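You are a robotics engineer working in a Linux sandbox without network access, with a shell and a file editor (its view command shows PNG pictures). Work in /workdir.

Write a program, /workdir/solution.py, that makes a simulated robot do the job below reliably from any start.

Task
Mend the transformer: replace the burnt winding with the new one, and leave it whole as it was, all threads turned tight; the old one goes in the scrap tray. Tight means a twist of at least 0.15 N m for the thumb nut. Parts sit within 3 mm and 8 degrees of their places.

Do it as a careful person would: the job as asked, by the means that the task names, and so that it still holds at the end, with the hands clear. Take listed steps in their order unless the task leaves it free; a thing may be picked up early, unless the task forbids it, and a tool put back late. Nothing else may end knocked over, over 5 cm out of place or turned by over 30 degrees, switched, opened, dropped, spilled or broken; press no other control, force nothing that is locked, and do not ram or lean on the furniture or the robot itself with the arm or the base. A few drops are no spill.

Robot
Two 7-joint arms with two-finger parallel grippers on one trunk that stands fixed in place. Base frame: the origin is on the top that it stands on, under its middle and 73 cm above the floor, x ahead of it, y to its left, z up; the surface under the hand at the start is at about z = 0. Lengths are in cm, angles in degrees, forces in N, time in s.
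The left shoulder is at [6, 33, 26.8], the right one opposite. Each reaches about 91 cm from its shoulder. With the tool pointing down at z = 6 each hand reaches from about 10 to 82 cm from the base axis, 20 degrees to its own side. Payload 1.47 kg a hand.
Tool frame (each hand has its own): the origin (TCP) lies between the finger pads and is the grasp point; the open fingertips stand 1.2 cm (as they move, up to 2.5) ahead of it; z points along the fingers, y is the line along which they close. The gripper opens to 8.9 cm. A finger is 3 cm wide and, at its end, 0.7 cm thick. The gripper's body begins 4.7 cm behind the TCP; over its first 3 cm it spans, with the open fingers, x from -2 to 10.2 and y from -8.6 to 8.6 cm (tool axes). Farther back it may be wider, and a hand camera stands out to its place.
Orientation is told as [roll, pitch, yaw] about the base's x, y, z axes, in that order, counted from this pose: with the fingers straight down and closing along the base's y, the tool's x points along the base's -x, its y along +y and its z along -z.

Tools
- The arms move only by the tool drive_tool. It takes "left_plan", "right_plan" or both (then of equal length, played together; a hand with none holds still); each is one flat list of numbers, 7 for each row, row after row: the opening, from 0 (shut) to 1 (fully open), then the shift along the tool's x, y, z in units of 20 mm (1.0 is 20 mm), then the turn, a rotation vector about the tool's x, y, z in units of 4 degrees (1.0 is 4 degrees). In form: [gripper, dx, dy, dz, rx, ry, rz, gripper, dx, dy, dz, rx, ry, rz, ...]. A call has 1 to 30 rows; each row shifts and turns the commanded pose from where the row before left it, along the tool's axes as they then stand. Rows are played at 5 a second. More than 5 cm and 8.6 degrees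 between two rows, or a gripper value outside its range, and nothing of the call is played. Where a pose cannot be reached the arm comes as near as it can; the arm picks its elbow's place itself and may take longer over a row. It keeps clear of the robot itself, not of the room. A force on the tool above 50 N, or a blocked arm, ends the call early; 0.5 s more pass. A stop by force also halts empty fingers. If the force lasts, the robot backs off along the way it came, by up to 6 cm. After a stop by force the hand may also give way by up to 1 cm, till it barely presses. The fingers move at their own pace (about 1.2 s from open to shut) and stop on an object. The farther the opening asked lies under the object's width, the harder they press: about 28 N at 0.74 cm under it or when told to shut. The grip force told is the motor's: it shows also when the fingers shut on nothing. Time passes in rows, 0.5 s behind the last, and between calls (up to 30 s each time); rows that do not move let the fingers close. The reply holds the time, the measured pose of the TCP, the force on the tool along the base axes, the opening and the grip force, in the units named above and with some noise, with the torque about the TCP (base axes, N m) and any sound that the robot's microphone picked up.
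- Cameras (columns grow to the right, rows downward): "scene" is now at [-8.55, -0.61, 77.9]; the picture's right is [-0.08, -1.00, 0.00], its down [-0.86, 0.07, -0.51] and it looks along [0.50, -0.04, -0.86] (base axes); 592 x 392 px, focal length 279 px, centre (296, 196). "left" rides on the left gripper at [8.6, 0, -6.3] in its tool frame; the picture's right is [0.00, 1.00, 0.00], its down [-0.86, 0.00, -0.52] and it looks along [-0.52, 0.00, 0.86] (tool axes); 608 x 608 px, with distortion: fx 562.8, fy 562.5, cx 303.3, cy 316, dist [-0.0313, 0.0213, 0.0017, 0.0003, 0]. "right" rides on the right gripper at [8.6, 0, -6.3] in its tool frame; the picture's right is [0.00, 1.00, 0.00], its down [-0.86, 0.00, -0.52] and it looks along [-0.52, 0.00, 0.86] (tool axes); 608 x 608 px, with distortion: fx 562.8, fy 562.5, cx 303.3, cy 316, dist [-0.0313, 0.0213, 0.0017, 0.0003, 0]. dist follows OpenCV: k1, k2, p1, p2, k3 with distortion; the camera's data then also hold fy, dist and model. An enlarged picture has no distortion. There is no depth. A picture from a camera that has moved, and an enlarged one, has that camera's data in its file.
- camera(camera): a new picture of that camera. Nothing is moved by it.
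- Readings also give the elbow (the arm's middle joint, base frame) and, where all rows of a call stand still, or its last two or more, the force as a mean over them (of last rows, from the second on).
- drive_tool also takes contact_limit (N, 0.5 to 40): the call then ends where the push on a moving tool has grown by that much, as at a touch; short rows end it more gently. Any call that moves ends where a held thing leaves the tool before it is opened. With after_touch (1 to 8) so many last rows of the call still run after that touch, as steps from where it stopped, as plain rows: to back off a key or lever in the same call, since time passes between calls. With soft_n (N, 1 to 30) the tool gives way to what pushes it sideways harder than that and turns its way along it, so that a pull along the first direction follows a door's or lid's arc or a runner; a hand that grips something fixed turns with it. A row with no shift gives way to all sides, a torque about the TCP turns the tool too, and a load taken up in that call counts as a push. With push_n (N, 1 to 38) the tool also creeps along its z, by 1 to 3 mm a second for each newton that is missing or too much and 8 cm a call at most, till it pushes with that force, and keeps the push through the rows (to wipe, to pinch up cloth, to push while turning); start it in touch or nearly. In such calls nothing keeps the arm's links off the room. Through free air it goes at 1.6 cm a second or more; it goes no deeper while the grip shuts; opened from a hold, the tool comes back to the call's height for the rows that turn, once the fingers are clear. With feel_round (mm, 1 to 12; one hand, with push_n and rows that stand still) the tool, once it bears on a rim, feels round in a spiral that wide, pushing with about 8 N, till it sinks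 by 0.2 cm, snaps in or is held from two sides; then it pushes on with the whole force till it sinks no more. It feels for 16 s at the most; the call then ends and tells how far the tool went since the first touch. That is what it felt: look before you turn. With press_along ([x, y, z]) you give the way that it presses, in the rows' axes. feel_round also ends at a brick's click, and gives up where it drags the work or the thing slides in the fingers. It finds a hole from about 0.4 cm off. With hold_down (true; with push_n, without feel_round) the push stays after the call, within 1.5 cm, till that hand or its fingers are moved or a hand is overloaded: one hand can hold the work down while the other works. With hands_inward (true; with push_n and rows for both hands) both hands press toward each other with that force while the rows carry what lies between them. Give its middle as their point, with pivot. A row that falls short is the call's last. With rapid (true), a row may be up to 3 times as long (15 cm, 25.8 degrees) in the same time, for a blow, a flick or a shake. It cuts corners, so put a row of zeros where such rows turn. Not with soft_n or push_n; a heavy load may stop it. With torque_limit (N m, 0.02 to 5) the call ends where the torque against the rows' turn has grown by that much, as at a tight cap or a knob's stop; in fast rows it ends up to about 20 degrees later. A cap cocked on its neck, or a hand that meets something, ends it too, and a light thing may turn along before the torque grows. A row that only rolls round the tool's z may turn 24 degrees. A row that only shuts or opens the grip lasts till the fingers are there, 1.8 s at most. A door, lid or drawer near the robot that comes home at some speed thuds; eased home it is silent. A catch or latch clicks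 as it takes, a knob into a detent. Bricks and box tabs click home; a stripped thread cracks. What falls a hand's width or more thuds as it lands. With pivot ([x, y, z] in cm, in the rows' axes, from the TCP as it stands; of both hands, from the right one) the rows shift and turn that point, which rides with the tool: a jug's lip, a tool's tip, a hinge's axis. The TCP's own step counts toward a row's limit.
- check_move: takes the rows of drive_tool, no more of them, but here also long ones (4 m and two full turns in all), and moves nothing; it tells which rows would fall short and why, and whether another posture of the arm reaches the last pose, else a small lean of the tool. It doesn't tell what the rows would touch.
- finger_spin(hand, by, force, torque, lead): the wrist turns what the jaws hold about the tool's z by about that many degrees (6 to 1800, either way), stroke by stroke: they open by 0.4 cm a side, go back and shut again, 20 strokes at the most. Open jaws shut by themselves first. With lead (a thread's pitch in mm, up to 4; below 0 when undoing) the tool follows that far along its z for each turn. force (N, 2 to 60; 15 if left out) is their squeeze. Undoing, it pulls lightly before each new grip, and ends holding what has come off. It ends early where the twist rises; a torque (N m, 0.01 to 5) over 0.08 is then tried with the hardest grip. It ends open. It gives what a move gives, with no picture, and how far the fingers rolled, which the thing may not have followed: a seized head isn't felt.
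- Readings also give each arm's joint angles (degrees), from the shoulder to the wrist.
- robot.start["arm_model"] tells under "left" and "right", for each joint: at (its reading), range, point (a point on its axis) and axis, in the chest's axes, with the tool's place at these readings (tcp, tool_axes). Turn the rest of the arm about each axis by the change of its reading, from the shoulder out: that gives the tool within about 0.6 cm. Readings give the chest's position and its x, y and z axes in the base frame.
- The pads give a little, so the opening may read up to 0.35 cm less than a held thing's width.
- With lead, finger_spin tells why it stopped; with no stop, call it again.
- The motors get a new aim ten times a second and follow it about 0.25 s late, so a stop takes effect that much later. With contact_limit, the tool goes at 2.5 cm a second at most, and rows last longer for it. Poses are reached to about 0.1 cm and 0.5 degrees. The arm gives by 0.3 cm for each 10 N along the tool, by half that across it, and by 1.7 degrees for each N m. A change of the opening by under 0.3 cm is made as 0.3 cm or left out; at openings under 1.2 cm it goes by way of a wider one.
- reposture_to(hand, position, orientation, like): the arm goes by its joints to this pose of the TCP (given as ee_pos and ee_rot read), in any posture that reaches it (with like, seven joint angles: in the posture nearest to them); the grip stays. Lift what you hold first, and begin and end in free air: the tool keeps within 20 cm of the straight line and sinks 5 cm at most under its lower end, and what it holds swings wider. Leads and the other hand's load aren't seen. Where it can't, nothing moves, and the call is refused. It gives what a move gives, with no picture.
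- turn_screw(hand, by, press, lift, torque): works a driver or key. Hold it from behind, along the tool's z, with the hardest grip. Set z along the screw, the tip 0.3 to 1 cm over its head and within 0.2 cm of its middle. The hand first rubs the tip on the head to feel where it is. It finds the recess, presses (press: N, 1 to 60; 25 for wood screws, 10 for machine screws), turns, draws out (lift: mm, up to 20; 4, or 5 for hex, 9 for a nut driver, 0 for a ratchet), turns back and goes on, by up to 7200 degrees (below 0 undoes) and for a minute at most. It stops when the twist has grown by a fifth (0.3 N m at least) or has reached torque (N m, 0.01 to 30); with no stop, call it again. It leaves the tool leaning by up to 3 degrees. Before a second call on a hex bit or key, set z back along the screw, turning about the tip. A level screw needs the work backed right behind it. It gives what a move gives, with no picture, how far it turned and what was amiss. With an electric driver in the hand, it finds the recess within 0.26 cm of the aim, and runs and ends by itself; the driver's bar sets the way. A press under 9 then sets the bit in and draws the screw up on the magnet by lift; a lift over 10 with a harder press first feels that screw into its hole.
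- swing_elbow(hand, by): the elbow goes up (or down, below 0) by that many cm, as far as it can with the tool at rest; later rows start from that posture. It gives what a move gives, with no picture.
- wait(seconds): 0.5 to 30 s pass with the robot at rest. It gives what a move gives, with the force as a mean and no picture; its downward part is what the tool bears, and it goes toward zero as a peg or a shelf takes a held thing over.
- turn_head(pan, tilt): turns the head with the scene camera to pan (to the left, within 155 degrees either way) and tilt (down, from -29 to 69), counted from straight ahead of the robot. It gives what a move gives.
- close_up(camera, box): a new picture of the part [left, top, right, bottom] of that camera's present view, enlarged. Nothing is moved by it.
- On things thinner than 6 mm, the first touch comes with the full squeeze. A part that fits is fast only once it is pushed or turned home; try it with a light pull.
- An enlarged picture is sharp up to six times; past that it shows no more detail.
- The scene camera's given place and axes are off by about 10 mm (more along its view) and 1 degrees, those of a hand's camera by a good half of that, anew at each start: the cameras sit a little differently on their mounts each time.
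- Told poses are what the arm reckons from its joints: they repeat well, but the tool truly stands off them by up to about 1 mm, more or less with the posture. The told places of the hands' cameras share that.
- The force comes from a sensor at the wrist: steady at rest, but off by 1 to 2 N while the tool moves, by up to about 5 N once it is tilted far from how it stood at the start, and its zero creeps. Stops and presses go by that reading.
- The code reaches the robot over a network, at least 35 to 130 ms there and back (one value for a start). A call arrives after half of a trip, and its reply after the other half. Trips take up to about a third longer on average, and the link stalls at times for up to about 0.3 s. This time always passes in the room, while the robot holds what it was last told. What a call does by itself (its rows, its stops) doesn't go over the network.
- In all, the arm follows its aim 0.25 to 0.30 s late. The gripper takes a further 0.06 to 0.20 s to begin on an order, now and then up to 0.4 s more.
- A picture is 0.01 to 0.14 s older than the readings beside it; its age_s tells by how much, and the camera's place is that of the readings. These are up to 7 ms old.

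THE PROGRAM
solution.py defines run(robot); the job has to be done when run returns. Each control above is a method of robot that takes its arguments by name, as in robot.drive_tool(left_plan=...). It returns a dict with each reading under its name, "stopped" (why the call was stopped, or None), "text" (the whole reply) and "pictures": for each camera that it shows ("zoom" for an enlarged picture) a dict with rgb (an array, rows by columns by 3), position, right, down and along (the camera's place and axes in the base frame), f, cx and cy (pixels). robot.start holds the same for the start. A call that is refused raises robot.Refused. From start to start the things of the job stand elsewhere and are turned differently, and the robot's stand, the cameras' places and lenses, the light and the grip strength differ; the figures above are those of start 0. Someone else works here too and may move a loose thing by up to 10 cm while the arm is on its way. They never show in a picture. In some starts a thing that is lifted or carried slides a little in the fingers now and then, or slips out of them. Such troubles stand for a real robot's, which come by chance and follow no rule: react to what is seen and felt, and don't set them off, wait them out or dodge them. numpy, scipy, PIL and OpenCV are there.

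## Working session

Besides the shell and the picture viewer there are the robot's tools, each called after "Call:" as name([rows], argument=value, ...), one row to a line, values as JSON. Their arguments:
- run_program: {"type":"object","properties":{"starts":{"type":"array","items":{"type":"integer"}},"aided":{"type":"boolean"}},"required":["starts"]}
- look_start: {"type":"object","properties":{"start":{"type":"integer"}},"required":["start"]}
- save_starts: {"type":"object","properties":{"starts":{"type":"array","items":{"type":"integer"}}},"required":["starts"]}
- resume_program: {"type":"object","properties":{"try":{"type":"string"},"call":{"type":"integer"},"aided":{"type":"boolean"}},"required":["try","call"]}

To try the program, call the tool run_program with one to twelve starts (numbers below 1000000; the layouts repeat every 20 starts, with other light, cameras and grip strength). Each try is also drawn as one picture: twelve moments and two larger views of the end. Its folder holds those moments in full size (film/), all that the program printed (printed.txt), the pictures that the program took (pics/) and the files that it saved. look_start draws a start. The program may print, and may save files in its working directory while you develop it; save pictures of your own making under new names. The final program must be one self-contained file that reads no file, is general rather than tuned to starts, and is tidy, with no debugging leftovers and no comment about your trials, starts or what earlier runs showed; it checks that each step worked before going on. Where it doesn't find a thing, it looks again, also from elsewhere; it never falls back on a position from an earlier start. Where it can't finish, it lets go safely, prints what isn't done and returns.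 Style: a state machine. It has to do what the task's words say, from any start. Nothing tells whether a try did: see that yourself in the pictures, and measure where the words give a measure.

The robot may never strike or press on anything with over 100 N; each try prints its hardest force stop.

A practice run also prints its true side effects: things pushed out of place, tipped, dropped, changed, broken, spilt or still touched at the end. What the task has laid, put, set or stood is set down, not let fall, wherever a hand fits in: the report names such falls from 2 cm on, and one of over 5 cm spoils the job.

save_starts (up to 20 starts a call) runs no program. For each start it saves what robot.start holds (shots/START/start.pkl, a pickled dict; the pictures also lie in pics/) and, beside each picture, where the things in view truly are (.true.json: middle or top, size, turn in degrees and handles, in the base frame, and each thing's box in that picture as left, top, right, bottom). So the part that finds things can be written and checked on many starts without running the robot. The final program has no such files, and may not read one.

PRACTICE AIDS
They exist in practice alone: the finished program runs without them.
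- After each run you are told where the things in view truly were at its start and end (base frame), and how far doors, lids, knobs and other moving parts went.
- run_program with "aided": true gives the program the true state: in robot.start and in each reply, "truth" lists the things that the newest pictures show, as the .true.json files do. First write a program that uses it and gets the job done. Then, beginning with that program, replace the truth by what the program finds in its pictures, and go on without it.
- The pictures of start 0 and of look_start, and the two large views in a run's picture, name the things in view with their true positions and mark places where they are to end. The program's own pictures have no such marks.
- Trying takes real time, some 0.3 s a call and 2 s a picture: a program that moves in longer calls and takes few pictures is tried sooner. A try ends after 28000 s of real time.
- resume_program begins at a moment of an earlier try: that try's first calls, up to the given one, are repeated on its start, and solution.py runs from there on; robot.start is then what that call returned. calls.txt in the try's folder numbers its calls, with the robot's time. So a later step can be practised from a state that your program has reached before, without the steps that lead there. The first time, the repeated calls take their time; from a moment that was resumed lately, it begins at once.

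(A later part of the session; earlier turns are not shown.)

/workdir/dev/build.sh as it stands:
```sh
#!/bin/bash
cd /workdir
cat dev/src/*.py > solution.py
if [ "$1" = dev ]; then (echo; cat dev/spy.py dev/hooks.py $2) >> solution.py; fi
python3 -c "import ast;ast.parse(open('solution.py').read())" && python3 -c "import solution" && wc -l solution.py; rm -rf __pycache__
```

Call:
run_program(starts=[207,208,209,210,211,212,213], aided=false)

```text
start 207: the program ran to its end; ended at 1283 s after 781 calls; force stops 0; side effects: none; picture: runs/052_start207/film.png
truly, at the start (base frame, cm): copper coil middle [15.8, -4.8, 5.1], turned -90.0 degrees; new winding middle [-0.7, -15.0, 1.7], turned 103.0 degrees; red insulating collar middle [15.8, -9.2, 6.3], turned -90.0 degrees; upper ferrite core middle [15.8, -7.0, 6.8], turned -90.0 degrees; clamp bar middle [15.8, -7.0, 9.1], turned -90.0 degrees; thumb nut middle [15.8, -1.0, 10.3], turned -90.0 degrees; thumb nut middle [15.8, -13.0, 10.3], turned -90.0 degrees; burnt winding middle [15.8, -9.2, 5.1], turned -90.0 degrees; scrap top [24.0, -38.7, 0.4], turned -90.0 degrees; leaflet middle [40.0, 5.5, 13.3], turned -80.0 degrees; transformer frame middle [15.8, -7.0, 5.3], turned -90.0 degrees; scrap tray middle [24.0, -38.7, 1.3], turned -90.0 degrees
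truly, at the end (base frame, cm): copper coil middle [15.7, -4.9, 5.1], turned -89.0 degrees; new winding middle [15.8, -9.3, 5.1], turned 27.0 degrees; red insulating collar middle [15.8, -9.3, 6.3], turned -80.0 degrees; upper ferrite core middle [15.8, -7.1, 6.8], turned -90.0 degrees; clamp bar middle [15.7, -7.0, 9.1], turned -89.0 degrees; thumb nut middle [15.7, -1.1, 10.3], turned -40.0 degrees; thumb nut middle [15.8, -13.1, 10.3], turned -86.0 degrees; burnt winding middle [27.1, -38.7, 2.1], turned -161.0 degrees; transformer frame middle [15.7, -7.1, 5.3], turned -90.0 degrees; leaflet middle [40.0, 5.5, 13.3], turned -80.0 degrees
unscrew: no room to turn the second thumb nut
pick: the upper core slipped out
pick: the upper core slipped out

start 208: the program ran to its end; ended at 956 s after 605 calls; force stops 0; side effects: none; picture: runs/052_start208/film.png
truly, at the start (base frame, cm): copper coil middle [30.8, 10.2, 5.1], turned -90.0 degrees; new winding middle [12.9, -1.8, 1.7], turned -132.0 degrees; red insulating collar middle [30.8, 5.8, 6.3], turned -90.0 degrees; upper ferrite core middle [30.8, 8.0, 6.8], turned -90.0 degrees; clamp bar middle [30.8, 8.0, 9.1], turned -90.0 degrees; thumb nut middle [30.8, 14.0, 10.3], turned -90.0 degrees; thumb nut middle [30.8, 2.0, 10.3], turned -90.0 degrees; burnt winding middle [30.8, 5.8, 5.1], turned -90.0 degrees; scrap top [33.8, -15.6, 0.4], turned -120.0 degrees; scrap tray middle [33.8, -15.6, 1.3], turned -120.0 degrees; transformer frame middle [30.8, 8.0, 5.3], turned -90.0 degrees; leaflet middle [60.5, 9.2, 13.3], turned -87.0 degrees; white top cap middle [30.8, -40.0, 0.9], turned 90.0 degrees; green valve middle [36.6, -47.0, 5.4], turned -45.0 degrees; red valve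 middle [30.0, -47.0, 4.6], turned -130.0 degrees
truly, at the end (base frame, cm): copper coil middle [30.8, 10.2, 5.1], turned -90.0 degrees; new winding middle [30.9, 5.8, 5.1], turned -95.0 degrees; red insulating collar middle [30.9, 5.8, 6.3], turned -82.0 degrees; upper ferrite core middle [30.9, 8.0, 6.8], turned -89.0 degrees; clamp bar middle [30.8, 8.0, 9.1], turned -90.0 degrees; thumb nut middle [30.8, 14.0, 10.3], turned -91.0 degrees; thumb nut middle [30.8, 2.0, 10.3], turned -78.0 degrees; burnt winding middle [33.9, -15.6, 2.1], turned -90.0 degrees; scrap top [33.8, -15.6, 0.4], turned -120.0 degrees; transformer frame middle [30.8, 8.0, 5.3], turned -90.0 degrees; leaflet middle [60.5, 9.2, 13.3], turned -87.0 degrees; scrap tray middle [33.8, -15.6, 1.3], turned -120.0 degrees

start 209: the program ran to its end; ended at 951 s after 604 calls; force stops 0; side effects: none; picture: runs/052_start209/film.png
truly, at the start (base frame, cm): copper coil middle [30.8, 0.2, 5.1], turned -90.0 degrees; new winding middle [29.9, -20.3, 1.7], turned 72.0 degrees; red insulating collar middle [30.8, -4.2, 6.3], turned -90.0 degrees; upper ferrite core middle [30.8, -2.0, 6.8], turned -90.0 degrees; clamp bar middle [30.8, -2.0, 9.1], turned -90.0 degrees; thumb nut middle [30.8, 4.0, 10.3], turned -90.0 degrees; thumb nut middle [30.8, -8.0, 10.3], turned -90.0 degrees; burnt winding middle [30.8, -4.2, 5.1], turned -90.0 degrees; scrap top [33.1, -31.6, 0.4], turned -86.0 degrees; scrap tray middle [33.1, -31.6, 1.3], turned -86.0 degrees; leaflet middle [55.6, -6.9, 13.3], turned -102.0 degrees; transformer frame middle [30.8, -2.0, 5.3], turned -90.0 degrees; white top cap middle [30.8, -50.0, 0.9], turned 90.0 degrees; green valve middle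 [36.6, -57.0, 5.4], turned -45.0 degrees; red valve middle [30.0, -57.0, 4.6], turned -130.0 degrees; black valve middle [39.8, -63.0, 6.3], turned -105.0 degrees
truly, at the end (base frame, cm): copper coil middle [30.8, 0.2, 5.1], turned -90.0 degrees; new winding middle [30.8, -4.1, 5.1], turned 20.0 degrees; red insulating collar middle [30.8, -4.1, 6.3], turned -90.0 degrees; upper ferrite core middle [30.8, -1.9, 6.8], turned -90.0 degrees; clamp bar middle [30.9, -1.9, 9.1], turned -90.0 degrees; thumb nut middle [30.8, 4.0, 10.3], turned -82.0 degrees; thumb nut middle [30.8, -8.0, 10.3], turned -80.0 degrees; burnt winding middle [33.1, -31.6, 2.1], turned -55.0 degrees; scrap top [33.1, -31.6, 0.4], turned -86.0 degrees; transformer frame middle [30.8, -2.0, 5.3], turned -90.0 degrees; leaflet middle [55.6, -6.9, 13.3], turned -102.0 degrees; scrap tray middle [33.1, -31.6, 1.3], turned -86.0 degrees

start 210: the program ran to its end; ended at 981 s after 609 calls; force stops 0; side effects: none; picture: runs/052_start210/film.png
truly, at the start (base frame, cm): copper coil middle [25.8, 5.2, 5.1], turned -90.0 degrees; new winding middle [10.6, -11.9, 1.7], turned 85.0 degrees; red insulating collar middle [25.8, 0.8, 6.3], turned -90.0 degrees; upper ferrite core middle [25.8, 3.0, 6.8], turned -90.0 degrees; clamp bar middle [25.8, 3.0, 9.1], turned -90.0 degrees; thumb nut middle [25.8, 9.0, 10.3], turned -90.0 degrees; thumb nut middle [25.8, -3.0, 10.3], turned -90.0 degrees; burnt winding middle [25.8, 0.8, 5.1], turned -90.0 degrees; scrap top [28.3, -16.6, 0.4], turned -102.0 degrees; leaflet middle [52.3, 1.5, 13.3], turned -79.0 degrees; scrap tray middle [28.3, -16.6, 1.3], turned -102.0 degrees; transformer frame middle [25.8, 3.0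, 5.3], turned -90.0 degrees; green valve middle [31.6, -52.0, 5.4], turned -45.0 degrees; white top cap middle [25.8, -45.0, 0.9], turned 90.0 degrees
truly, at the end (base frame, cm): copper coil middle [25.9, 5.2, 5.1], turned -90.0 degrees; new winding middle [25.8, 0.8, 5.1], turned 61.0 degrees; red insulating collar middle [25.8, 0.9, 6.3], turned -89.0 degrees; upper ferrite core middle [25.9, 3.0, 6.8], turned -90.0 degrees; clamp bar middle [25.9, 3.1, 9.1], turned -90.0 degrees; thumb nut middle [25.8, 9.0, 10.3], turned -120.0 degrees; thumb nut middle [25.8, -3.0, 10.3], turned -83.0 degrees; burnt winding middle [28.3, -16.5, 2.1], turned -72.0 degrees; scrap top [28.3, -16.6, 0.4], turned -102.0 degrees; transformer frame middle [25.8, 3.0, 5.3], turned -90.0 degrees; leaflet middle [52.3, 1.5, 13.3], turned -79.0 degrees; scrap tray middle [28.3, -16.6, 1.3], turned -102.0 degrees

start 211: the program ran to its end; ended at 1088 s after 674 calls; force stops 0; side effects: none; picture: runs/052_start211/film.png
truly, at the start (base frame, cm): copper coil middle [30.8, 10.2, 5.1], turned -90.0 degrees; new winding middle [28.0, -10.9, 1.7], turned -21.0 degrees; red insulating collar middle [30.8, 5.8, 6.3], turned -90.0 degrees; upper ferrite core middle [30.8, 8.0, 6.8], turned -90.0 degrees; clamp bar middle [30.8, 8.0, 9.1], turned -90.0 degrees; thumb nut middle [30.8, 14.0, 10.3], turned -90.0 degrees; thumb nut middle [30.8, 2.0, 10.3], turned -90.0 degrees; burnt winding middle [30.8, 5.8, 5.1], turned -90.0 degrees; scrap top [13.7, -9.5, 0.4], turned -145.0 degrees; leaflet middle [55.5, 15.1, 13.3], turned -86.0 degrees; transformer frame middle [30.8, 8.0, 5.3], turned -90.0 degrees; scrap tray middle [13.7, -9.5, 1.3], turned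 -145.0 degrees
truly, at the end (base frame, cm): copper coil middle [30.7, 10.2, 5.1], turned -89.0 degrees; new winding middle [30.8, 5.8, 5.1], turned 35.0 degrees; red insulating collar middle [30.8, 5.7, 6.3], turned -85.0 degrees; upper ferrite core middle [30.7, 8.1, 6.8], turned -89.0 degrees; clamp bar middle [30.7, 8.0, 9.1], turned -90.0 degrees; thumb nut middle [30.6, 14.0, 10.3], turned -157.0 degrees; thumb nut middle [30.7, 2.0, 10.3], turned -93.0 degrees; burnt winding middle [13.8, -9.4, 2.1], turned -111.0 degrees; scrap top [13.7, -9.5, 0.4], turned -145.0 degrees; transformer frame middle [30.7, 8.0, 5.3], turned -90.0 degrees; leaflet middle [55.5, 15.1, 13.3], turned -86.0 degrees; scrap tray middle [13.7, -9.5, 1.3], turned -145.0 degrees
pick: the upper core slipped out

start 212: the program ran to its end; ended at 953 s after 604 calls; force stops 0; side effects: none; picture: runs/052_start212/film.png
truly, at the start (base frame, cm): copper coil middle [25.8, 10.2, 5.1], turned -90.0 degrees; new winding middle [19.5, -6.1, 1.7], turned 135.0 degrees; red insulating collar middle [25.8, 5.8, 6.3], turned -90.0 degrees; upper ferrite core middle [25.8, 8.0, 6.8], turned -90.0 degrees; clamp bar middle [25.8, 8.0, 9.1], turned -90.0 degrees; thumb nut middle [25.8, 14.0, 10.3], turned -90.0 degrees; thumb nut middle [25.8, 2.0, 10.3], turned -90.0 degrees; burnt winding middle [25.8, 5.8, 5.1], turned -90.0 degrees; scrap top [19.1, -18.8, 0.4], turned -83.0 degrees; leaflet middle [54.8, -1.0, 13.3], turned -88.0 degrees; transformer frame middle [25.8, 8.0, 5.3], turned -90.0 degrees; scrap tray middle [19.1, -18.8, 1.3], turned -83.0 degrees; white top cap middle [25.8, -40.0, 0.9], turned 90.0 degrees; green valve middle [31.6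, -47.0, 5.4], turned -45.0 degrees
truly, at the end (base frame, cm): copper coil middle [25.6, 10.1, 5.1], turned -90.0 degrees; new winding middle [25.6, 5.7, 5.1], turned 115.0 degrees; red insulating collar middle [25.6, 5.7, 6.3], turned -81.0 degrees; upper ferrite core middle [25.7, 8.0, 6.8], turned -91.0 degrees; clamp bar middle [25.7, 8.0, 9.1], turned -91.0 degrees; thumb nut middle [25.7, 13.9, 10.3], turned -86.0 degrees; thumb nut middle [25.6, 1.9, 10.3], turned -31.0 degrees; burnt winding middle [22.2, -18.2, 2.1], turned -127.0 degrees; scrap top [19.1, -18.7, 0.4], turned -83.0 degrees; transformer frame middle [25.6, 7.9, 5.3], turned -90.0 degrees; leaflet middle [54.8, -1.0, 13.3], turned -88.0 degrees; scrap tray middle [19.1, -18.7, 1.3], turned -83.0 degrees

start 213: the program ran to its end; ended at 1044 s after 626 calls; force stops 0; side effects: none; picture: runs/052_start213/film.png
truly, at the start (base frame, cm): copper coil middle [25.8, -4.8, 5.1], turned -90.0 degrees; new winding middle [28.4, 11.2, 1.7], turned -39.0 degrees; red insulating collar middle [25.8, -9.2, 6.3], turned -90.0 degrees; upper ferrite core middle [25.8, -7.0, 6.8], turned -90.0 degrees; clamp bar middle [25.8, -7.0, 9.1], turned -90.0 degrees; thumb nut middle [25.8, -1.0, 10.3], turned -90.0 degrees; thumb nut middle [25.8, -13.0, 10.3], turned -90.0 degrees; burnt winding middle [25.8, -9.2, 5.1], turned -90.0 degrees; scrap top [21.4, -30.7, 0.4], turned -99.0 degrees; leaflet middle [47.8, 2.0, 13.3], turned -83.0 degrees; transformer frame middle [25.8, -7.0, 5.3], turned -90.0 degrees; scrap tray middle [21.4, -30.7, 1.3], turned -99.0 degrees; green valve middle [31.6, -62.0, 5.4], turned -45.0 degrees; red valve middle [25.0, -62.0,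 4.6], turned -130.0 degrees
truly, at the end (base frame, cm): copper coil middle [25.7, -4.8, 5.1], turned -91.0 degrees; new winding middle [25.7, -9.2, 5.1], turned -134.0 degrees; red insulating collar middle [25.7, -9.2, 6.3], turned -91.0 degrees; upper ferrite core middle [25.7, -7.0, 6.8], turned -90.0 degrees; clamp bar middle [25.6, -7.1, 9.1], turned -91.0 degrees; thumb nut middle [25.8, -1.1, 10.3], turned -91.0 degrees; thumb nut middle [25.6, -13.1, 10.3], turned -73.0 degrees; burnt winding middle [24.4, -31.2, 2.1], turned -143.0 degrees; scrap top [21.4, -30.7, 0.4], turned -99.0 degrees; transformer frame middle [25.7, -7.1, 5.3], turned -91.0 degrees; leaflet middle [47.8, 2.0, 13.3], turned -83.0 degrees; scrap tray middle [21.4, -30.7, 1.3], turned -99.0 degrees
```

View /workdir/runs/052_start207/film.png

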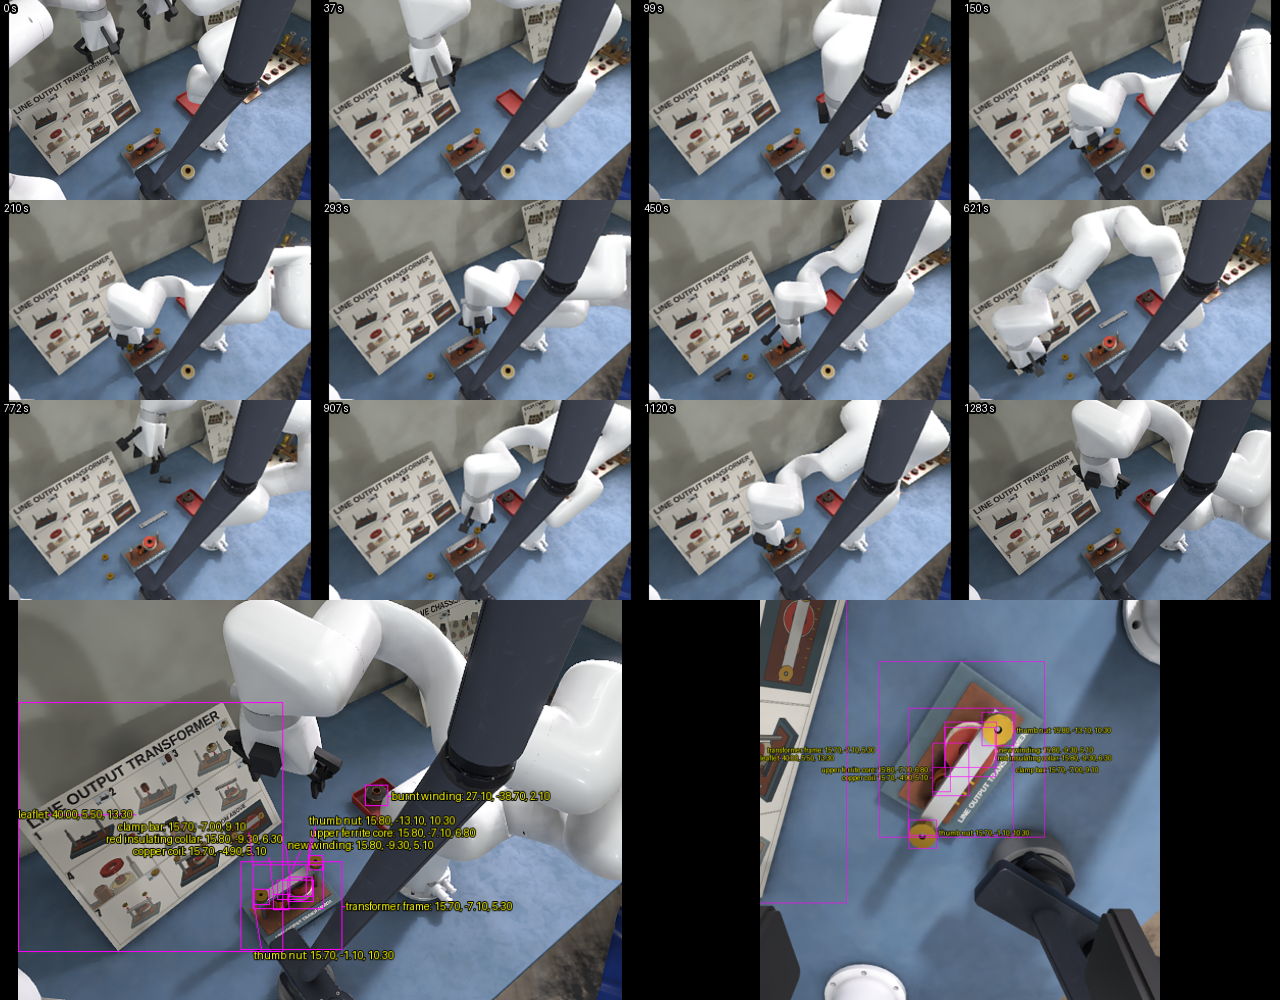

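View /workdir/runs/052_start211/film.png

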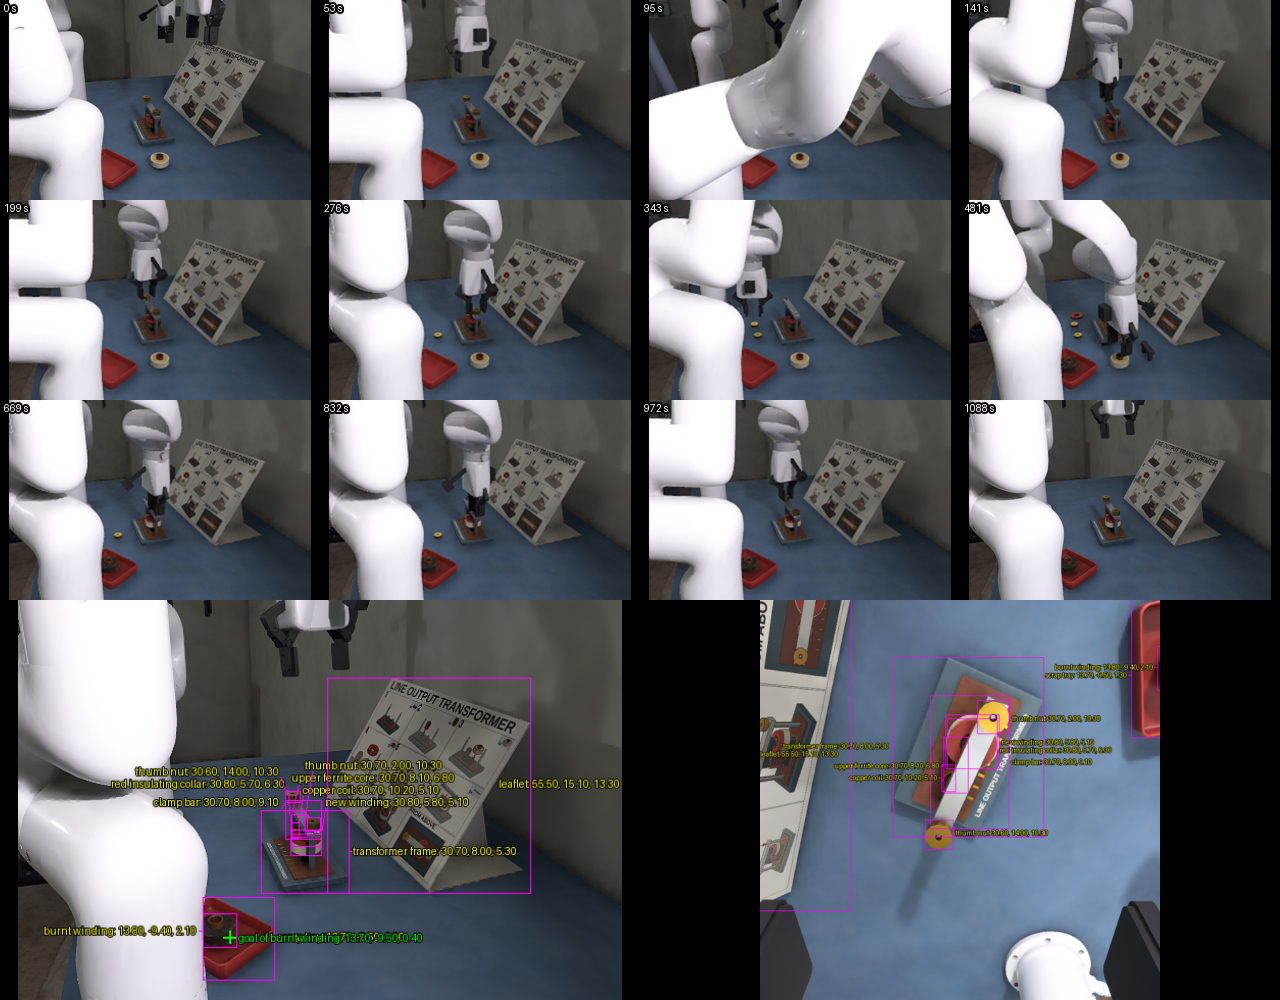

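Call:
run_program(starts=[214,215,216,217,218,219,220], aided=false)

```text
start 214: the program ran to its end; ended at 1004 s after 645 calls; force stops 0; side effects: none; picture: runs/053_start214/film.png
truly, at the start (base frame, cm): copper coil middle [20.8, 20.2, 5.1], turned -90.0 degrees; new winding middle [6.5, 11.6, 1.7], turned 142.0 degrees; red insulating collar middle [20.8, 15.8, 6.3], turned -90.0 degrees; upper ferrite core middle [20.8, 18.0, 6.8], turned -90.0 degrees; clamp bar middle [20.8, 18.0, 9.1], turned -90.0 degrees; thumb nut middle [20.8, 24.0, 10.3], turned -90.0 degrees; thumb nut middle [20.8, 12.0, 10.3], turned -90.0 degrees; burnt winding middle [20.8, 15.8, 5.1], turned -90.0 degrees; leaflet middle [46.8, 17.7, 13.3], turned -83.0 degrees
truly, at the end (base frame, cm): copper coil middle [20.8, 20.2, 5.1], turned -90.0 degrees; new winding middle [20.8, 15.8, 5.1], turned 114.0 degrees; red insulating collar middle [20.9, 15.7, 6.3], turned -88.0 degrees; upper ferrite core middle [20.8, 18.0, 6.8], turned -90.0 degrees; clamp bar middle [20.8, 18.1, 9.1], turned -90.0 degrees; thumb nut middle [20.8, 24.0, 10.3], turned -158.0 degrees; thumb nut middle [20.8, 12.0, 10.3], turned -89.0 degrees; burnt winding middle [19.2, -15.8, 2.1], turned -66.0 degrees; scrap top [19.2, -15.8, 0.4], turned -97.0 degrees; transformer frame middle [20.8, 18.0, 5.3], turned -90.0 degrees; leaflet middle [46.8, 17.7, 13.3], turned -83.0 degrees

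start 215: the program ran to its end; ended at 990 s after 623 calls; force stops 0; side effects: none; picture: runs/053_start215/film.png
truly, at the start (base frame, cm): copper coil middle [25.8, 5.2, 5.1], turned -90.0 degrees; new winding middle [11.3, -16.0, 1.7], turned 111.0 degrees; red insulating collar middle [25.8, 0.8, 6.3], turned -90.0 degrees; upper ferrite core middle [25.8, 3.0, 6.8], turned -90.0 degrees; clamp bar middle [25.8, 3.0, 9.1], turned -90.0 degrees; thumb nut middle [25.8, 9.0, 10.3], turned -90.0 degrees; thumb nut middle [25.8, -3.0, 10.3], turned -90.0 degrees; burnt winding middle [25.8, 0.8, 5.1], turned -90.0 degrees; scrap top [27.1, -21.2, 0.4], turned -52.0 degrees; leaflet middle [49.3, -2.2, 13.3], turned -90.0 degrees; scrap tray middle [27.1, -21.2, 1.3], turned -52.0 degrees; transformer frame middle [25.8, 3.0, 5.3], turned -90.0 degrees; white top cap middle [25.8, -45.0, 0.9], turned 90.0 degrees; green valve middle [31.6, -52.0, 5.4], turned -45.0 degrees
truly, at the end (base frame, cm): copper coil middle [25.7, 5.2, 5.1], turned -91.0 degrees; new winding middle [25.7, 0.8, 5.1], turned 116.0 degrees; red insulating collar middle [25.7, 0.8, 6.3], turned -90.0 degrees; upper ferrite core middle [25.7, 3.0, 6.8], turned -90.0 degrees; clamp bar middle [25.7, 3.0, 9.1], turned -91.0 degrees; thumb nut middle [25.8, 8.9, 10.3], turned -69.0 degrees; thumb nut middle [25.6, -3.1, 10.3], turned -79.0 degrees; burnt winding middle [27.1, -21.1, 2.1], turned -83.0 degrees; scrap top [27.1, -21.2, 0.4], turned -52.0 degrees; transformer frame middle [25.7, 2.9, 5.3], turned -91.0 degrees; leaflet middle [49.3, -2.2, 13.3], turned -90.0 degrees; scrap tray middle [27.1, -21.2, 1.3], turned -52.0 degrees
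pick: the new winding is not where it was

start 216: the program ran to its end; ended at 972 s after 608 calls; force stops 0; side effects: none; picture: runs/053_start216/film.png
truly, at the start (base frame, cm): copper coil middle [30.8, -4.8, 5.1], turned -90.0 degrees; new winding middle [37.1, -23.1, 1.7], turned 86.0 degrees; red insulating collar middle [30.8, -9.2, 6.3], turned -90.0 degrees; upper ferrite core middle [30.8, -7.0, 6.8], turned -90.0 degrees; clamp bar middle [30.8, -7.0, 9.1], turned -90.0 degrees; thumb nut middle [30.8, -1.0, 10.3], turned -90.0 degrees; thumb nut middle [30.8, -13.0, 10.3], turned -90.0 degrees; burnt winding middle [30.8, -9.2, 5.1], turned -90.0 degrees; scrap top [19.5, -27.1, 0.4], turned -19.0 degrees; leaflet middle [56.8, 1.9, 13.3], turned -87.0 degrees; valve stand middle [33.3, -65.0, 1.2], turned -90.0 degrees; transformer frame middle [30.8, -7.0, 5.3], turned -90.0 degrees; scrap tray middle [19.5, -27.1, 1.3], turned -19.0 degrees
truly, at the end (base frame, cm): copper coil middle [30.8, -4.8, 5.1], turned -90.0 degrees; new winding middle [30.8, -9.2, 5.1], turned 95.0 degrees; red insulating collar middle [30.8, -9.2, 6.3], turned -105.0 degrees; upper ferrite core middle [30.8, -7.0, 6.8], turned -90.0 degrees; clamp bar middle [30.8, -7.0, 9.1], turned -90.0 degrees; thumb nut middle [30.8, -1.0, 10.3], turned -74.0 degrees; thumb nut middle [30.7, -13.0, 10.3], turned -85.0 degrees; burnt winding middle [20.1, -24.8, 2.1], turned -93.0 degrees; scrap top [19.6, -27.1, 0.4], turned -19.0 degrees; transformer frame middle [30.7, -7.0, 5.3], turned -90.0 degrees; leaflet middle [56.8, 1.9, 13.3], turned -87.0 degrees; scrap tray middle [19.6, -27.1, 1.3], turned -19.0 degrees

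start 217: the program ran to its end; ended at 964 s after 619 calls; force stops 0; side effects: none; picture: runs/053_start217/film.png
truly, at the start (base frame, cm): copper coil middle [20.8, 0.2, 5.1], turned -90.0 degrees; red insulating collar middle [20.8, -4.2, 6.3], turned -90.0 degrees; upper ferrite core middle [20.8, -2.0, 6.8], turned -90.0 degrees; clamp bar middle [20.8, -2.0, 9.1], turned -90.0 degrees; thumb nut middle [20.8, 4.0, 10.3], turned -90.0 degrees; thumb nut middle [20.8, -8.0, 10.3], turned -90.0 degrees; burnt winding middle [20.8, -4.2, 5.1], turned -90.0 degrees; leaflet middle [47.8, 7.7, 13.3], turned -78.0 degrees; scrap tray middle [25.9, -23.5, 1.3], turned 163.0 degrees; transformer frame middle [20.8, -2.0, 5.3], turned -90.0 degrees
truly, at the end (base frame, cm): copper coil middle [20.8, 0.2, 5.1], turned -90.0 degrees; new winding middle [20.8, -4.2, 5.1], turned -176.0 degrees; red insulating collar middle [20.9, -4.2, 6.3], turned 149.0 degrees; upper ferrite core middle [20.9, -2.1, 6.8], turned -89.0 degrees; clamp bar middle [20.8, -1.9, 9.1], turned -90.0 degrees; thumb nut middle [20.8, 4.0, 10.3], turned -97.0 degrees; thumb nut middle [20.8, -8.0, 10.3], turned -64.0 degrees; burnt winding middle [26.0, -23.5, 2.1], turned -168.0 degrees; transformer frame middle [20.8, -2.0, 5.3], turned -90.0 degrees; leaflet middle [47.8, 7.7, 13.3], turned -78.0 degrees; scrap tray middle [26.0, -23.5, 1.3], turned 163.0 degrees
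pick: the fingers did not get the collar
pick: the collar is not where it was

start 218: the program ran to its end; ended at 1081 s after 704 calls; force stops 1, the hardest at 50 N; side effects: none; picture: runs/053_start218/film.png
truly, at the start (base frame, cm): copper coil middle [25.8, 15.2, 5.1], turned -90.0 degrees; new winding middle [29.6, -4.3, 1.7], turned 67.0 degrees; red insulating collar middle [25.8, 10.8, 6.3], turned -90.0 degrees; upper ferrite core middle [25.8, 13.0, 6.8], turned -90.0 degrees; clamp bar middle [25.8, 13.0, 9.1], turned -90.0 degrees; thumb nut middle [25.8, 19.0, 10.3], turned -90.0 degrees; thumb nut middle [25.8, 7.0, 10.3], turned -90.0 degrees; burnt winding middle [25.8, 10.8, 5.1], turned -90.0 degrees; leaflet middle [45.4, 12.4, 13.3], turned -92.0 degrees; scrap tray middle [29.0, -20.7, 1.3], turned -81.0 degrees; transformer frame middle [25.8, 13.0, 5.3], turned -90.0 degrees
truly, at the end (base frame, cm): copper coil middle [25.8, 15.2, 5.1], turned -90.0 degrees; new winding middle [25.8, 10.8, 5.1], turned 9.0 degrees; red insulating collar middle [25.8, 10.8, 6.3], turned -93.0 degrees; upper ferrite core middle [25.7, 13.0, 6.8], turned -90.0 degrees; clamp bar middle [25.8, 13.0, 9.1], turned -90.0 degrees; thumb nut middle [25.8, 19.0, 10.3], turned -153.0 degrees; thumb nut middle [25.8, 7.0, 10.3], turned -87.0 degrees; burnt winding middle [29.0, -20.7, 2.1], turned -51.0 degrees; leaflet middle [45.4, 12.4, 13.3], turned -92.0 degrees; transformer frame middle [25.8, 13.0, 5.3], turned -90.0 degrees

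start 219: the program ran to its end; ended at 1079 s after 664 calls; force stops 0; side effects: none; picture: runs/053_start219/film.png
truly, at the start (base frame, cm): copper coil middle [20.8, 5.2, 5.1], turned -90.0 degrees; new winding middle [25.3, -15.1, 1.7], turned -50.0 degrees; red insulating collar middle [20.8, 0.8, 6.3], turned -90.0 degrees; upper ferrite core middle [20.8, 3.0, 6.8], turned -90.0 degrees; clamp bar middle [20.8, 3.0, 9.1], turned -90.0 degrees; thumb nut middle [20.8, 9.0, 10.3], turned -90.0 degrees; thumb nut middle [20.8, -3.0, 10.3], turned -90.0 degrees; burnt winding middle [20.8, 0.8, 5.1], turned -90.0 degrees; leaflet middle [44.7, -1.3, 13.3], turned -87.0 degrees; green valve middle [26.6, -52.0, 5.4], turned -45.0 degrees; transformer frame middle [20.8, 3.0, 5.3], turned -90.0 degrees; white top cap middle [20.8, -45.0, 0.9], turned 90.0 degrees; red valve middle [20.0, -52.0, 4.6], turned -130.0 degrees; black valve middle [29.8, -58.0, 6.3], turned -105.0 degrees
truly, at the end (base frame, cm): copper coil middle [20.8, 5.2, 5.1], turned -90.0 degrees; new winding middle [20.8, 0.9, 5.1], turned -58.0 degrees; red insulating collar middle [20.8, 0.9, 6.3], turned -96.0 degrees; upper ferrite core middle [20.8, 3.1, 6.8], turned -90.0 degrees; clamp bar middle [20.8, 3.1, 9.1], turned -90.0 degrees; thumb nut middle [20.8, 9.0, 10.3], turned -91.0 degrees; thumb nut middle [20.8, -3.0, 10.3], turned -85.0 degrees; burnt winding middle [6.4, -15.8, 2.1], turned -103.0 degrees; transformer frame middle [20.8, 3.0, 5.3], turned -90.0 degrees; leaflet middle [44.7, -1.3, 13.3], turned -87.0 degrees; scrap tray middle [5.8, -16.4, 1.3], turned 47.0 degrees

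start 220: the program ran to its end; ended at 990 s after 615 calls; force stops 0; side effects: none; picture: runs/053_start220/film.png
truly, at the start (base frame, cm): copper coil middle [15.8, 5.2, 5.1], turned -90.0 degrees; new winding middle [15.6, -15.8, 1.7], turned -136.0 degrees; red insulating collar middle [15.8, 0.8, 6.3], turned -90.0 degrees; upper ferrite core middle [15.8, 3.0, 6.8], turned -90.0 degrees; clamp bar middle [15.8, 3.0, 9.1], turned -90.0 degrees; thumb nut middle [15.8, 9.0, 10.3], turned -90.0 degrees; thumb nut middle [15.8, -3.0, 10.3], turned -90.0 degrees; burnt winding middle [15.8, 0.8, 5.1], turned -90.0 degrees; scrap top [26.6, -27.9, 0.4], turned -103.0 degrees; leaflet middle [38.6, 9.5, 13.3], turned -77.0 degrees; scrap tray middle [26.6, -27.9, 1.3], turned -103.0 degrees; green valve middle [21.6, -52.0, 5.4], turned -45.0 degrees; black valve middle [24.8, -58.0, 6.3], turned -105.0 degrees
truly, at the end (base frame, cm): copper coil middle [15.6, 5.2, 5.1], turned -90.0 degrees; new winding middle [15.6, 0.8, 5.1], turned -137.0 degrees; red insulating collar middle [15.7, 0.7, 6.3], turned -99.0 degrees; upper ferrite core middle [15.7, 3.1, 6.8], turned -89.0 degrees; clamp bar middle [15.6, 3.1, 9.1], turned -90.0 degrees; thumb nut middle [15.6, 9.0, 10.3], turned -76.0 degrees; thumb nut middle [15.7, -3.0, 10.3], turned -5.0 degrees; burnt winding middle [27.0, -26.4, 2.1], turned -70.0 degrees; scrap top [26.6, -27.9, 0.4], turned -103.0 degrees; transformer frame middle [15.7, 3.0, 5.3], turned -90.0 degrees; leaflet middle [38.6, 9.5, 13.3], turned -77.0 degrees
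```

```bash
cd /workdir; cat runs/053_start218/printed.txt; grep -v -E 'drive_tool$|check_move$|camera$' runs/053_start218/calls.txt | tr '\n' ';'; echo; awk '{k=substr($4,1,1); if ($4=="check_move") k="."; if ($4=="camera") k="C"; printf "%s", k} END {print ""}' runs/053_start218/calls.txt | fold -w 100; sed -n 87,127p dev/src/d_hand.py
```

```text
5 8.8 s reposture_to;6 11.4 s reposture_to;7 14.0 s reposture_to;79 130.2 s finger_spin;181 269.0 s finger_spin;451 668.3 s finger_spin;475 709.3 s finger_spin;489 734.8 s finger_spin;523 799.8 s finger_spin;532 815.6 s finger_spin;541 832.1 s finger_spin;550 853.6 s finger_spin;611 912.5 s finger_spin;630 943.5 s finger_spin;679 1034.6 s finger_spin;688 1055.7 s finger_spin;
ddddrrr.dC.dC.dC.dC.dC.dC.dC.dC.dC.dC.dC.dC.dC.dC.dC.dC.dC................dCddfddddddddddddddddddddd
ddddddddddddddddddddddddddddddddddddddddddddddddddddd.dCdddd................dCddfddddddddddddddddddd
ddddddddddddddddddddddddddddddddddddddddddddddddddddddd.dCdddd.dCddddd.dCdddd.dCddddd.dCdddd.dCddddd
.dCdddd.dCddddd.dCdddd.dCdddd.dCddCddddC.ddCdddd.dCddCddddC.dCdddd.dCddCddddC.dCdddd.dCddddC.dCdddd.
...............dCddddddd.................dCdddddddfdddddddddddddddddddddddfdddddddddddddfddddddddddd
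ddddddddddddddddddddddfddddddddfddddddddfddddddddfd.dCdddd................dCddddddddd...............
.dCdddddddfddddddddddddddddddfddddddddddddddddddddddddddddddddddddddddddddddddfddddddddfd.dC.dC.dC.d
C.dC
    def play(self, poses, free=True, **limits):
        """Follow the poses; tells whether the move ran to its end."""
        for first in range(0, len(poses), 30):
            part = poses[first:first + 30]
            path = [self.aim] + part
            self.reading = self.robot.drive_tool(**self.rows(part), **limits)
            self.aim = part[-1]
            if "the measured one" in self.reading["text"]:
                self.aim = self.pose
                return False
            if self.reading["stopped"]:
                along = [p for a, b in zip(path, path[1:]) for p in [a] + self.straight(a, b, 0.04)]
                self.aim = min(along, key=lambda pose: np.linalg.norm(
                    step_of(inv(pose) @ self.pose) * [1, 1, 1, 0.1, 0.1, 0.1]))
                return False
            if "out of reach" in self.reading["text"]:
                self.aim = self.pose
                raise NoWay("the arm fell short")
            if "push_n" in limits:
                self.aim = shift(*(self.pose - self.aim)[:3, 3]) @ self.aim
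            elif free:
                self.aim = self.aim @ motion(0.5 * step_of(inv(self.aim) @ self.pose))
        return True

    def line(self, goal, stride=4.0, rest=0, **limits):
        return self.play(self.straight(self.aim, goal, stride) + [goal] * rest, **limits)

    def rise(self, height, **limits):
        return self.line(raised(self.aim, height), **limits)

    def roll(self, angle, stride=24.0, **limits):
        count = math.ceil(abs(angle) / stride)
        return self.play([self.aim @ turn(z=angle * (k + 1) / count) for k in range(count)], **limits)

    def grip(self, opening):
        self.opening = opening
        self.play([self.aim], free=False)

    def pause(self, seconds):
        self.reading = self.robot.wait(seconds=seconds)
```

View /workdir/runs/053_start218/film.png

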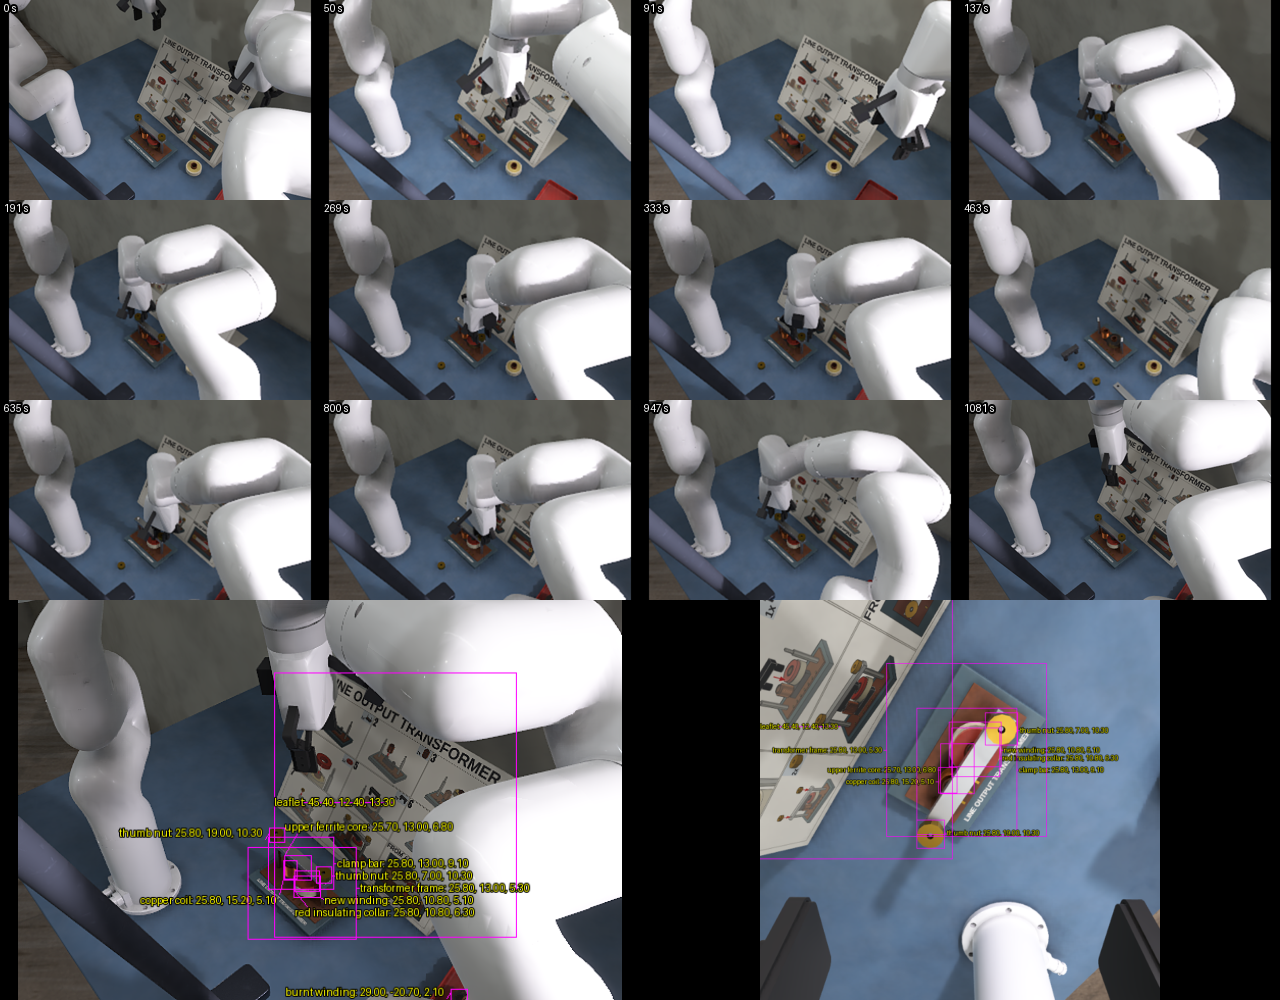

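```bash
cd /workdir; awk 'NR>1 && $4!="check_move" && ($1>=60 && $1<=260 || $1>=415) {printf "%s:%s%.1f ", $1, substr($4,1,1), $2-p} {p=$2}' runs/053_start218/calls.txt | fold -w 200; dev/build.sh dev
```

```text
75:d6.7 76:c0.1 77:d1.5 78:d1.6 79:f6.4 80:d0.9 81:d1.0 82:d0.9 83:d1.2 84:d2.0 85:d1.0 86:d2.2 87:d1.0 88:d1.4 89:d2.0 90:d1.2 91:d2.0 92:d1.0 93:d1.4 94:d2.0 95:d1.6 96:d2.2 97:d1.0 98:d1.4 99:d2.3 
100:d1.2 101:d2.0 102:d1.0 103:d1.4 104:d2.0 105:d1.2 106:d2.0 107:d1.0 108:d1.4 109:d2.0 110:d1.2 111:d2.0 112:d1.0 113:d1.4 114:d2.0 115:d1.0 116:d2.1 117:d1.0 118:d1.4 119:d2.0 120:d1.2 121:d2.0 12
2:d1.0 123:d1.2 124:d2.0 125:d1.2 126:d2.0 127:d1.0 128:d1.4 129:d2.0 130:d1.2 131:d1.2 132:d1.4 133:d2.2 134:d1.0 135:d1.4 136:d2.0 137:d1.2 138:d1.6 139:d2.0 140:d1.0 141:d1.4 142:d2.0 143:d1.2 144:
d1.4 145:d2.0 146:d1.0 147:d1.2 148:d2.0 149:d1.2 150:d1.3 151:d1.2 152:d1.1 153:d1.3 155:d5.5 156:c0.0 157:d1.3 158:d3.2 159:d1.2 160:d1.4 177:d3.9 178:c0.1 179:d1.4 180:d1.6 181:f6.5 182:d0.8 183:d1
.2 184:d1.0 185:d1.4 186:d2.0 187:d1.6 188:d2.0 189:d1.1 190:d1.4 191:d2.0 192:d1.2 193:d2.1 194:d1.0 195:d1.4 196:d2.0 197:d1.2 198:d2.0 199:d1.0 200:d1.4 201:d2.0 202:d1.2 203:d2.0 204:d1.0 205:d1.4
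 206:d2.0 207:d1.2 208:d2.0 209:d1.0 210:d1.4 211:d2.0 212:d1.2 213:d2.2 214:d1.0 215:d1.4 216:d2.0 217:d1.2 218:d2.0 219:d1.0 220:d1.4 221:d2.0 222:d1.2 223:d2.0 224:d1.0 225:d1.6 226:d2.0 227:d1.2 2
28:d2.0 229:d1.0 230:d1.4 231:d2.0 232:d1.2 233:d1.6 234:d2.1 235:d1.0 236:d1.4 237:d2.0 238:d1.2 239:d1.2 240:d1.8 241:d2.0 242:d1.0 243:d1.4 244:d2.0 245:d1.2 246:d1.6 247:d2.0 248:d1.0 249:d1.4 250
:d2.0 251:d1.2 252:d1.2 253:d1.2 254:d1.2 255:d1.2 257:d6.1 258:c0.0 259:d1.3 260:d3.2 416:d6.2 417:c0.0 418:d1.6 419:d2.3 420:d1.2 421:d5.0 422:d1.2 423:d1.6 424:d1.0 442:d6.6 443:c0.1 444:d1.5 445:d
1.6 446:d1.2 447:d1.0 448:d1.3 449:d0.7 450:d1.1 451:f6.7 452:d0.8 453:d1.2 454:d1.0 455:d1.5 456:d2.5 457:d1.2 458:d2.0 459:d1.0 460:d1.4 461:d2.8 462:d1.2 463:d2.2 464:d1.0 465:d1.4 466:d2.8 467:d1.
2 468:d2.0 469:d1.0 470:d1.4 471:d1.4 472:d1.0 473:d1.2 474:d1.0 475:f6.8 476:d0.8 477:d1.3 478:d1.0 479:d1.4 480:d2.8 481:d1.2 482:d2.0 483:d1.0 484:d1.4 485:d1.7 486:d1.4 487:d1.7 488:d1.0 489:f6.8 
490:d0.8 491:d1.2 492:d1.0 493:d1.4 494:d3.2 495:d1.2 496:d2.0 497:d1.0 498:d1.4 499:d2.4 500:d1.2 501:d2.0 502:d1.0 503:d1.4 504:d2.4 505:d1.2 506:d2.0 507:d1.0 508:d1.4 509:d2.4 510:d1.2 511:d2.0 51
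2:d1.0 513:d1.4 514:d2.4 515:d1.2 516:d2.0 517:d1.0 518:d1.2 519:d2.2 520:d1.0 521:d2.0 522:d1.0 523:f13.8 524:d0.8 525:d1.0 526:d1.0 527:d1.4 528:d0.8 529:d1.2 530:d0.8 531:d1.0 532:f7.8 533:d0.8 534
:d1.2 535:d1.0 536:d1.4 537:d0.8 538:d1.2 539:d0.8 540:d1.0 541:f8.3 542:d0.8 543:d1.2 544:d1.0 545:d1.4 546:d0.8 547:d1.6 548:d0.8 549:d1.0 550:f12.9 551:d1.2 553:d3.5 554:c0.1 555:d1.2 556:d2.6 557:
d1.4 558:d1.6 575:d3.5 576:c0.1 577:d1.5 578:d2.1 579:d1.2 580:d1.2 581:d4.8 582:d1.2 583:d1.2 584:d1.4 585:d1.0 602:d6.7 603:c0.0 604:d1.5 605:d1.6 606:d1.4 607:d1.5 608:d1.2 609:d1.3 610:d1.0 611:f7
.0 612:d0.9 613:d1.1 614:d1.0 615:d1.2 616:d2.8 617:d1.0 618:d2.0 619:d1.0 620:d1.2 621:d2.4 622:d1.2 623:d2.0 624:d1.0 625:d1.4 626:d1.1 627:d1.2 628:d0.8 629:d1.0 630:f6.7 631:d0.8 632:d1.2 633:d1.0
 634:d1.4 635:d2.0 636:d1.2 637:d2.0 638:d1.0 639:d1.4 640:d2.8 641:d1.0 642:d2.2 643:d1.0 644:d1.4 645:d2.8 646:d1.2 647:d2.0 648:d1.0 649:d1.4 650:d2.4 651:d1.2 652:d2.0 653:d1.0 654:d1.4 655:d2.5 6
56:d1.0 657:d2.2 658:d1.0 659:d1.4 660:d3.0 661:d1.2 662:d2.2 663:d1.0 664:d1.4 665:d2.4 666:d1.2 667:d2.0 668:d1.0 669:d1.4 670:d2.0 671:d1.2 672:d2.0 673:d1.0 674:d1.6 675:d2.3 676:d1.2 677:d2.0 678
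:d1.0 679:f15.1 680:d0.8 681:d0.8 682:d1.0 683:d1.4 684:d0.8 685:d1.2 686:d0.8 687:d1.0 688:f13.3 689:d1.2 691:d5.0 692:c0.0 694:d3.6 695:c0.0 697:d4.4 698:c0.1 700:d4.8 701:c0.0 703:d4.4 704:c0.1 2149 solution.py
```

Call:
run_program(starts=[218], aided=true)

```text
start 218: the program ran to its end; ended at 1070 s after 693 calls; force stops 0; side effects: none; picture: runs/054_start218/film.png
truly, at the start (base frame, cm): copper coil middle [25.8, 15.2, 5.1], turned -90.0 degrees; new winding middle [29.6, -4.3, 1.7], turned 67.0 degrees; red insulating collar middle [25.8, 10.8, 6.3], turned -90.0 degrees; upper ferrite core middle [25.8, 13.0, 6.8], turned -90.0 degrees; clamp bar middle [25.8, 13.0, 9.1], turned -90.0 degrees; thumb nut middle [25.8, 19.0, 10.3], turned -90.0 degrees; thumb nut middle [25.8, 7.0, 10.3], turned -90.0 degrees; burnt winding middle [25.8, 10.8, 5.1], turned -90.0 degrees; leaflet middle [45.4, 12.4, 13.3], turned -92.0 degrees; scrap tray middle [29.0, -20.7, 1.3], turned -81.0 degrees; transformer frame middle [25.8, 13.0, 5.3], turned -90.0 degrees
truly, at the end (base frame, cm): copper coil middle [25.8, 15.2, 5.1], turned -90.0 degrees; new winding middle [25.7, 10.8, 5.1], turned 5.0 degrees; red insulating collar middle [25.8, 10.8, 6.3], turned -94.0 degrees; upper ferrite core middle [25.8, 13.0, 6.8], turned -91.0 degrees; clamp bar middle [25.7, 13.1, 9.1], turned -90.0 degrees; thumb nut middle [25.8, 19.0, 10.3], turned -91.0 degrees; thumb nut middle [25.8, 7.0, 10.3], turned -47.0 degrees; burnt winding middle [29.0, -20.6, 2.1], turned -51.0 degrees; leaflet middle [45.4, 12.4, 13.3], turned -92.0 degrees; transformer frame middle [25.8, 13.0, 5.3], turned -90.0 degrees
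pick: the clamp bar is not where it was
```

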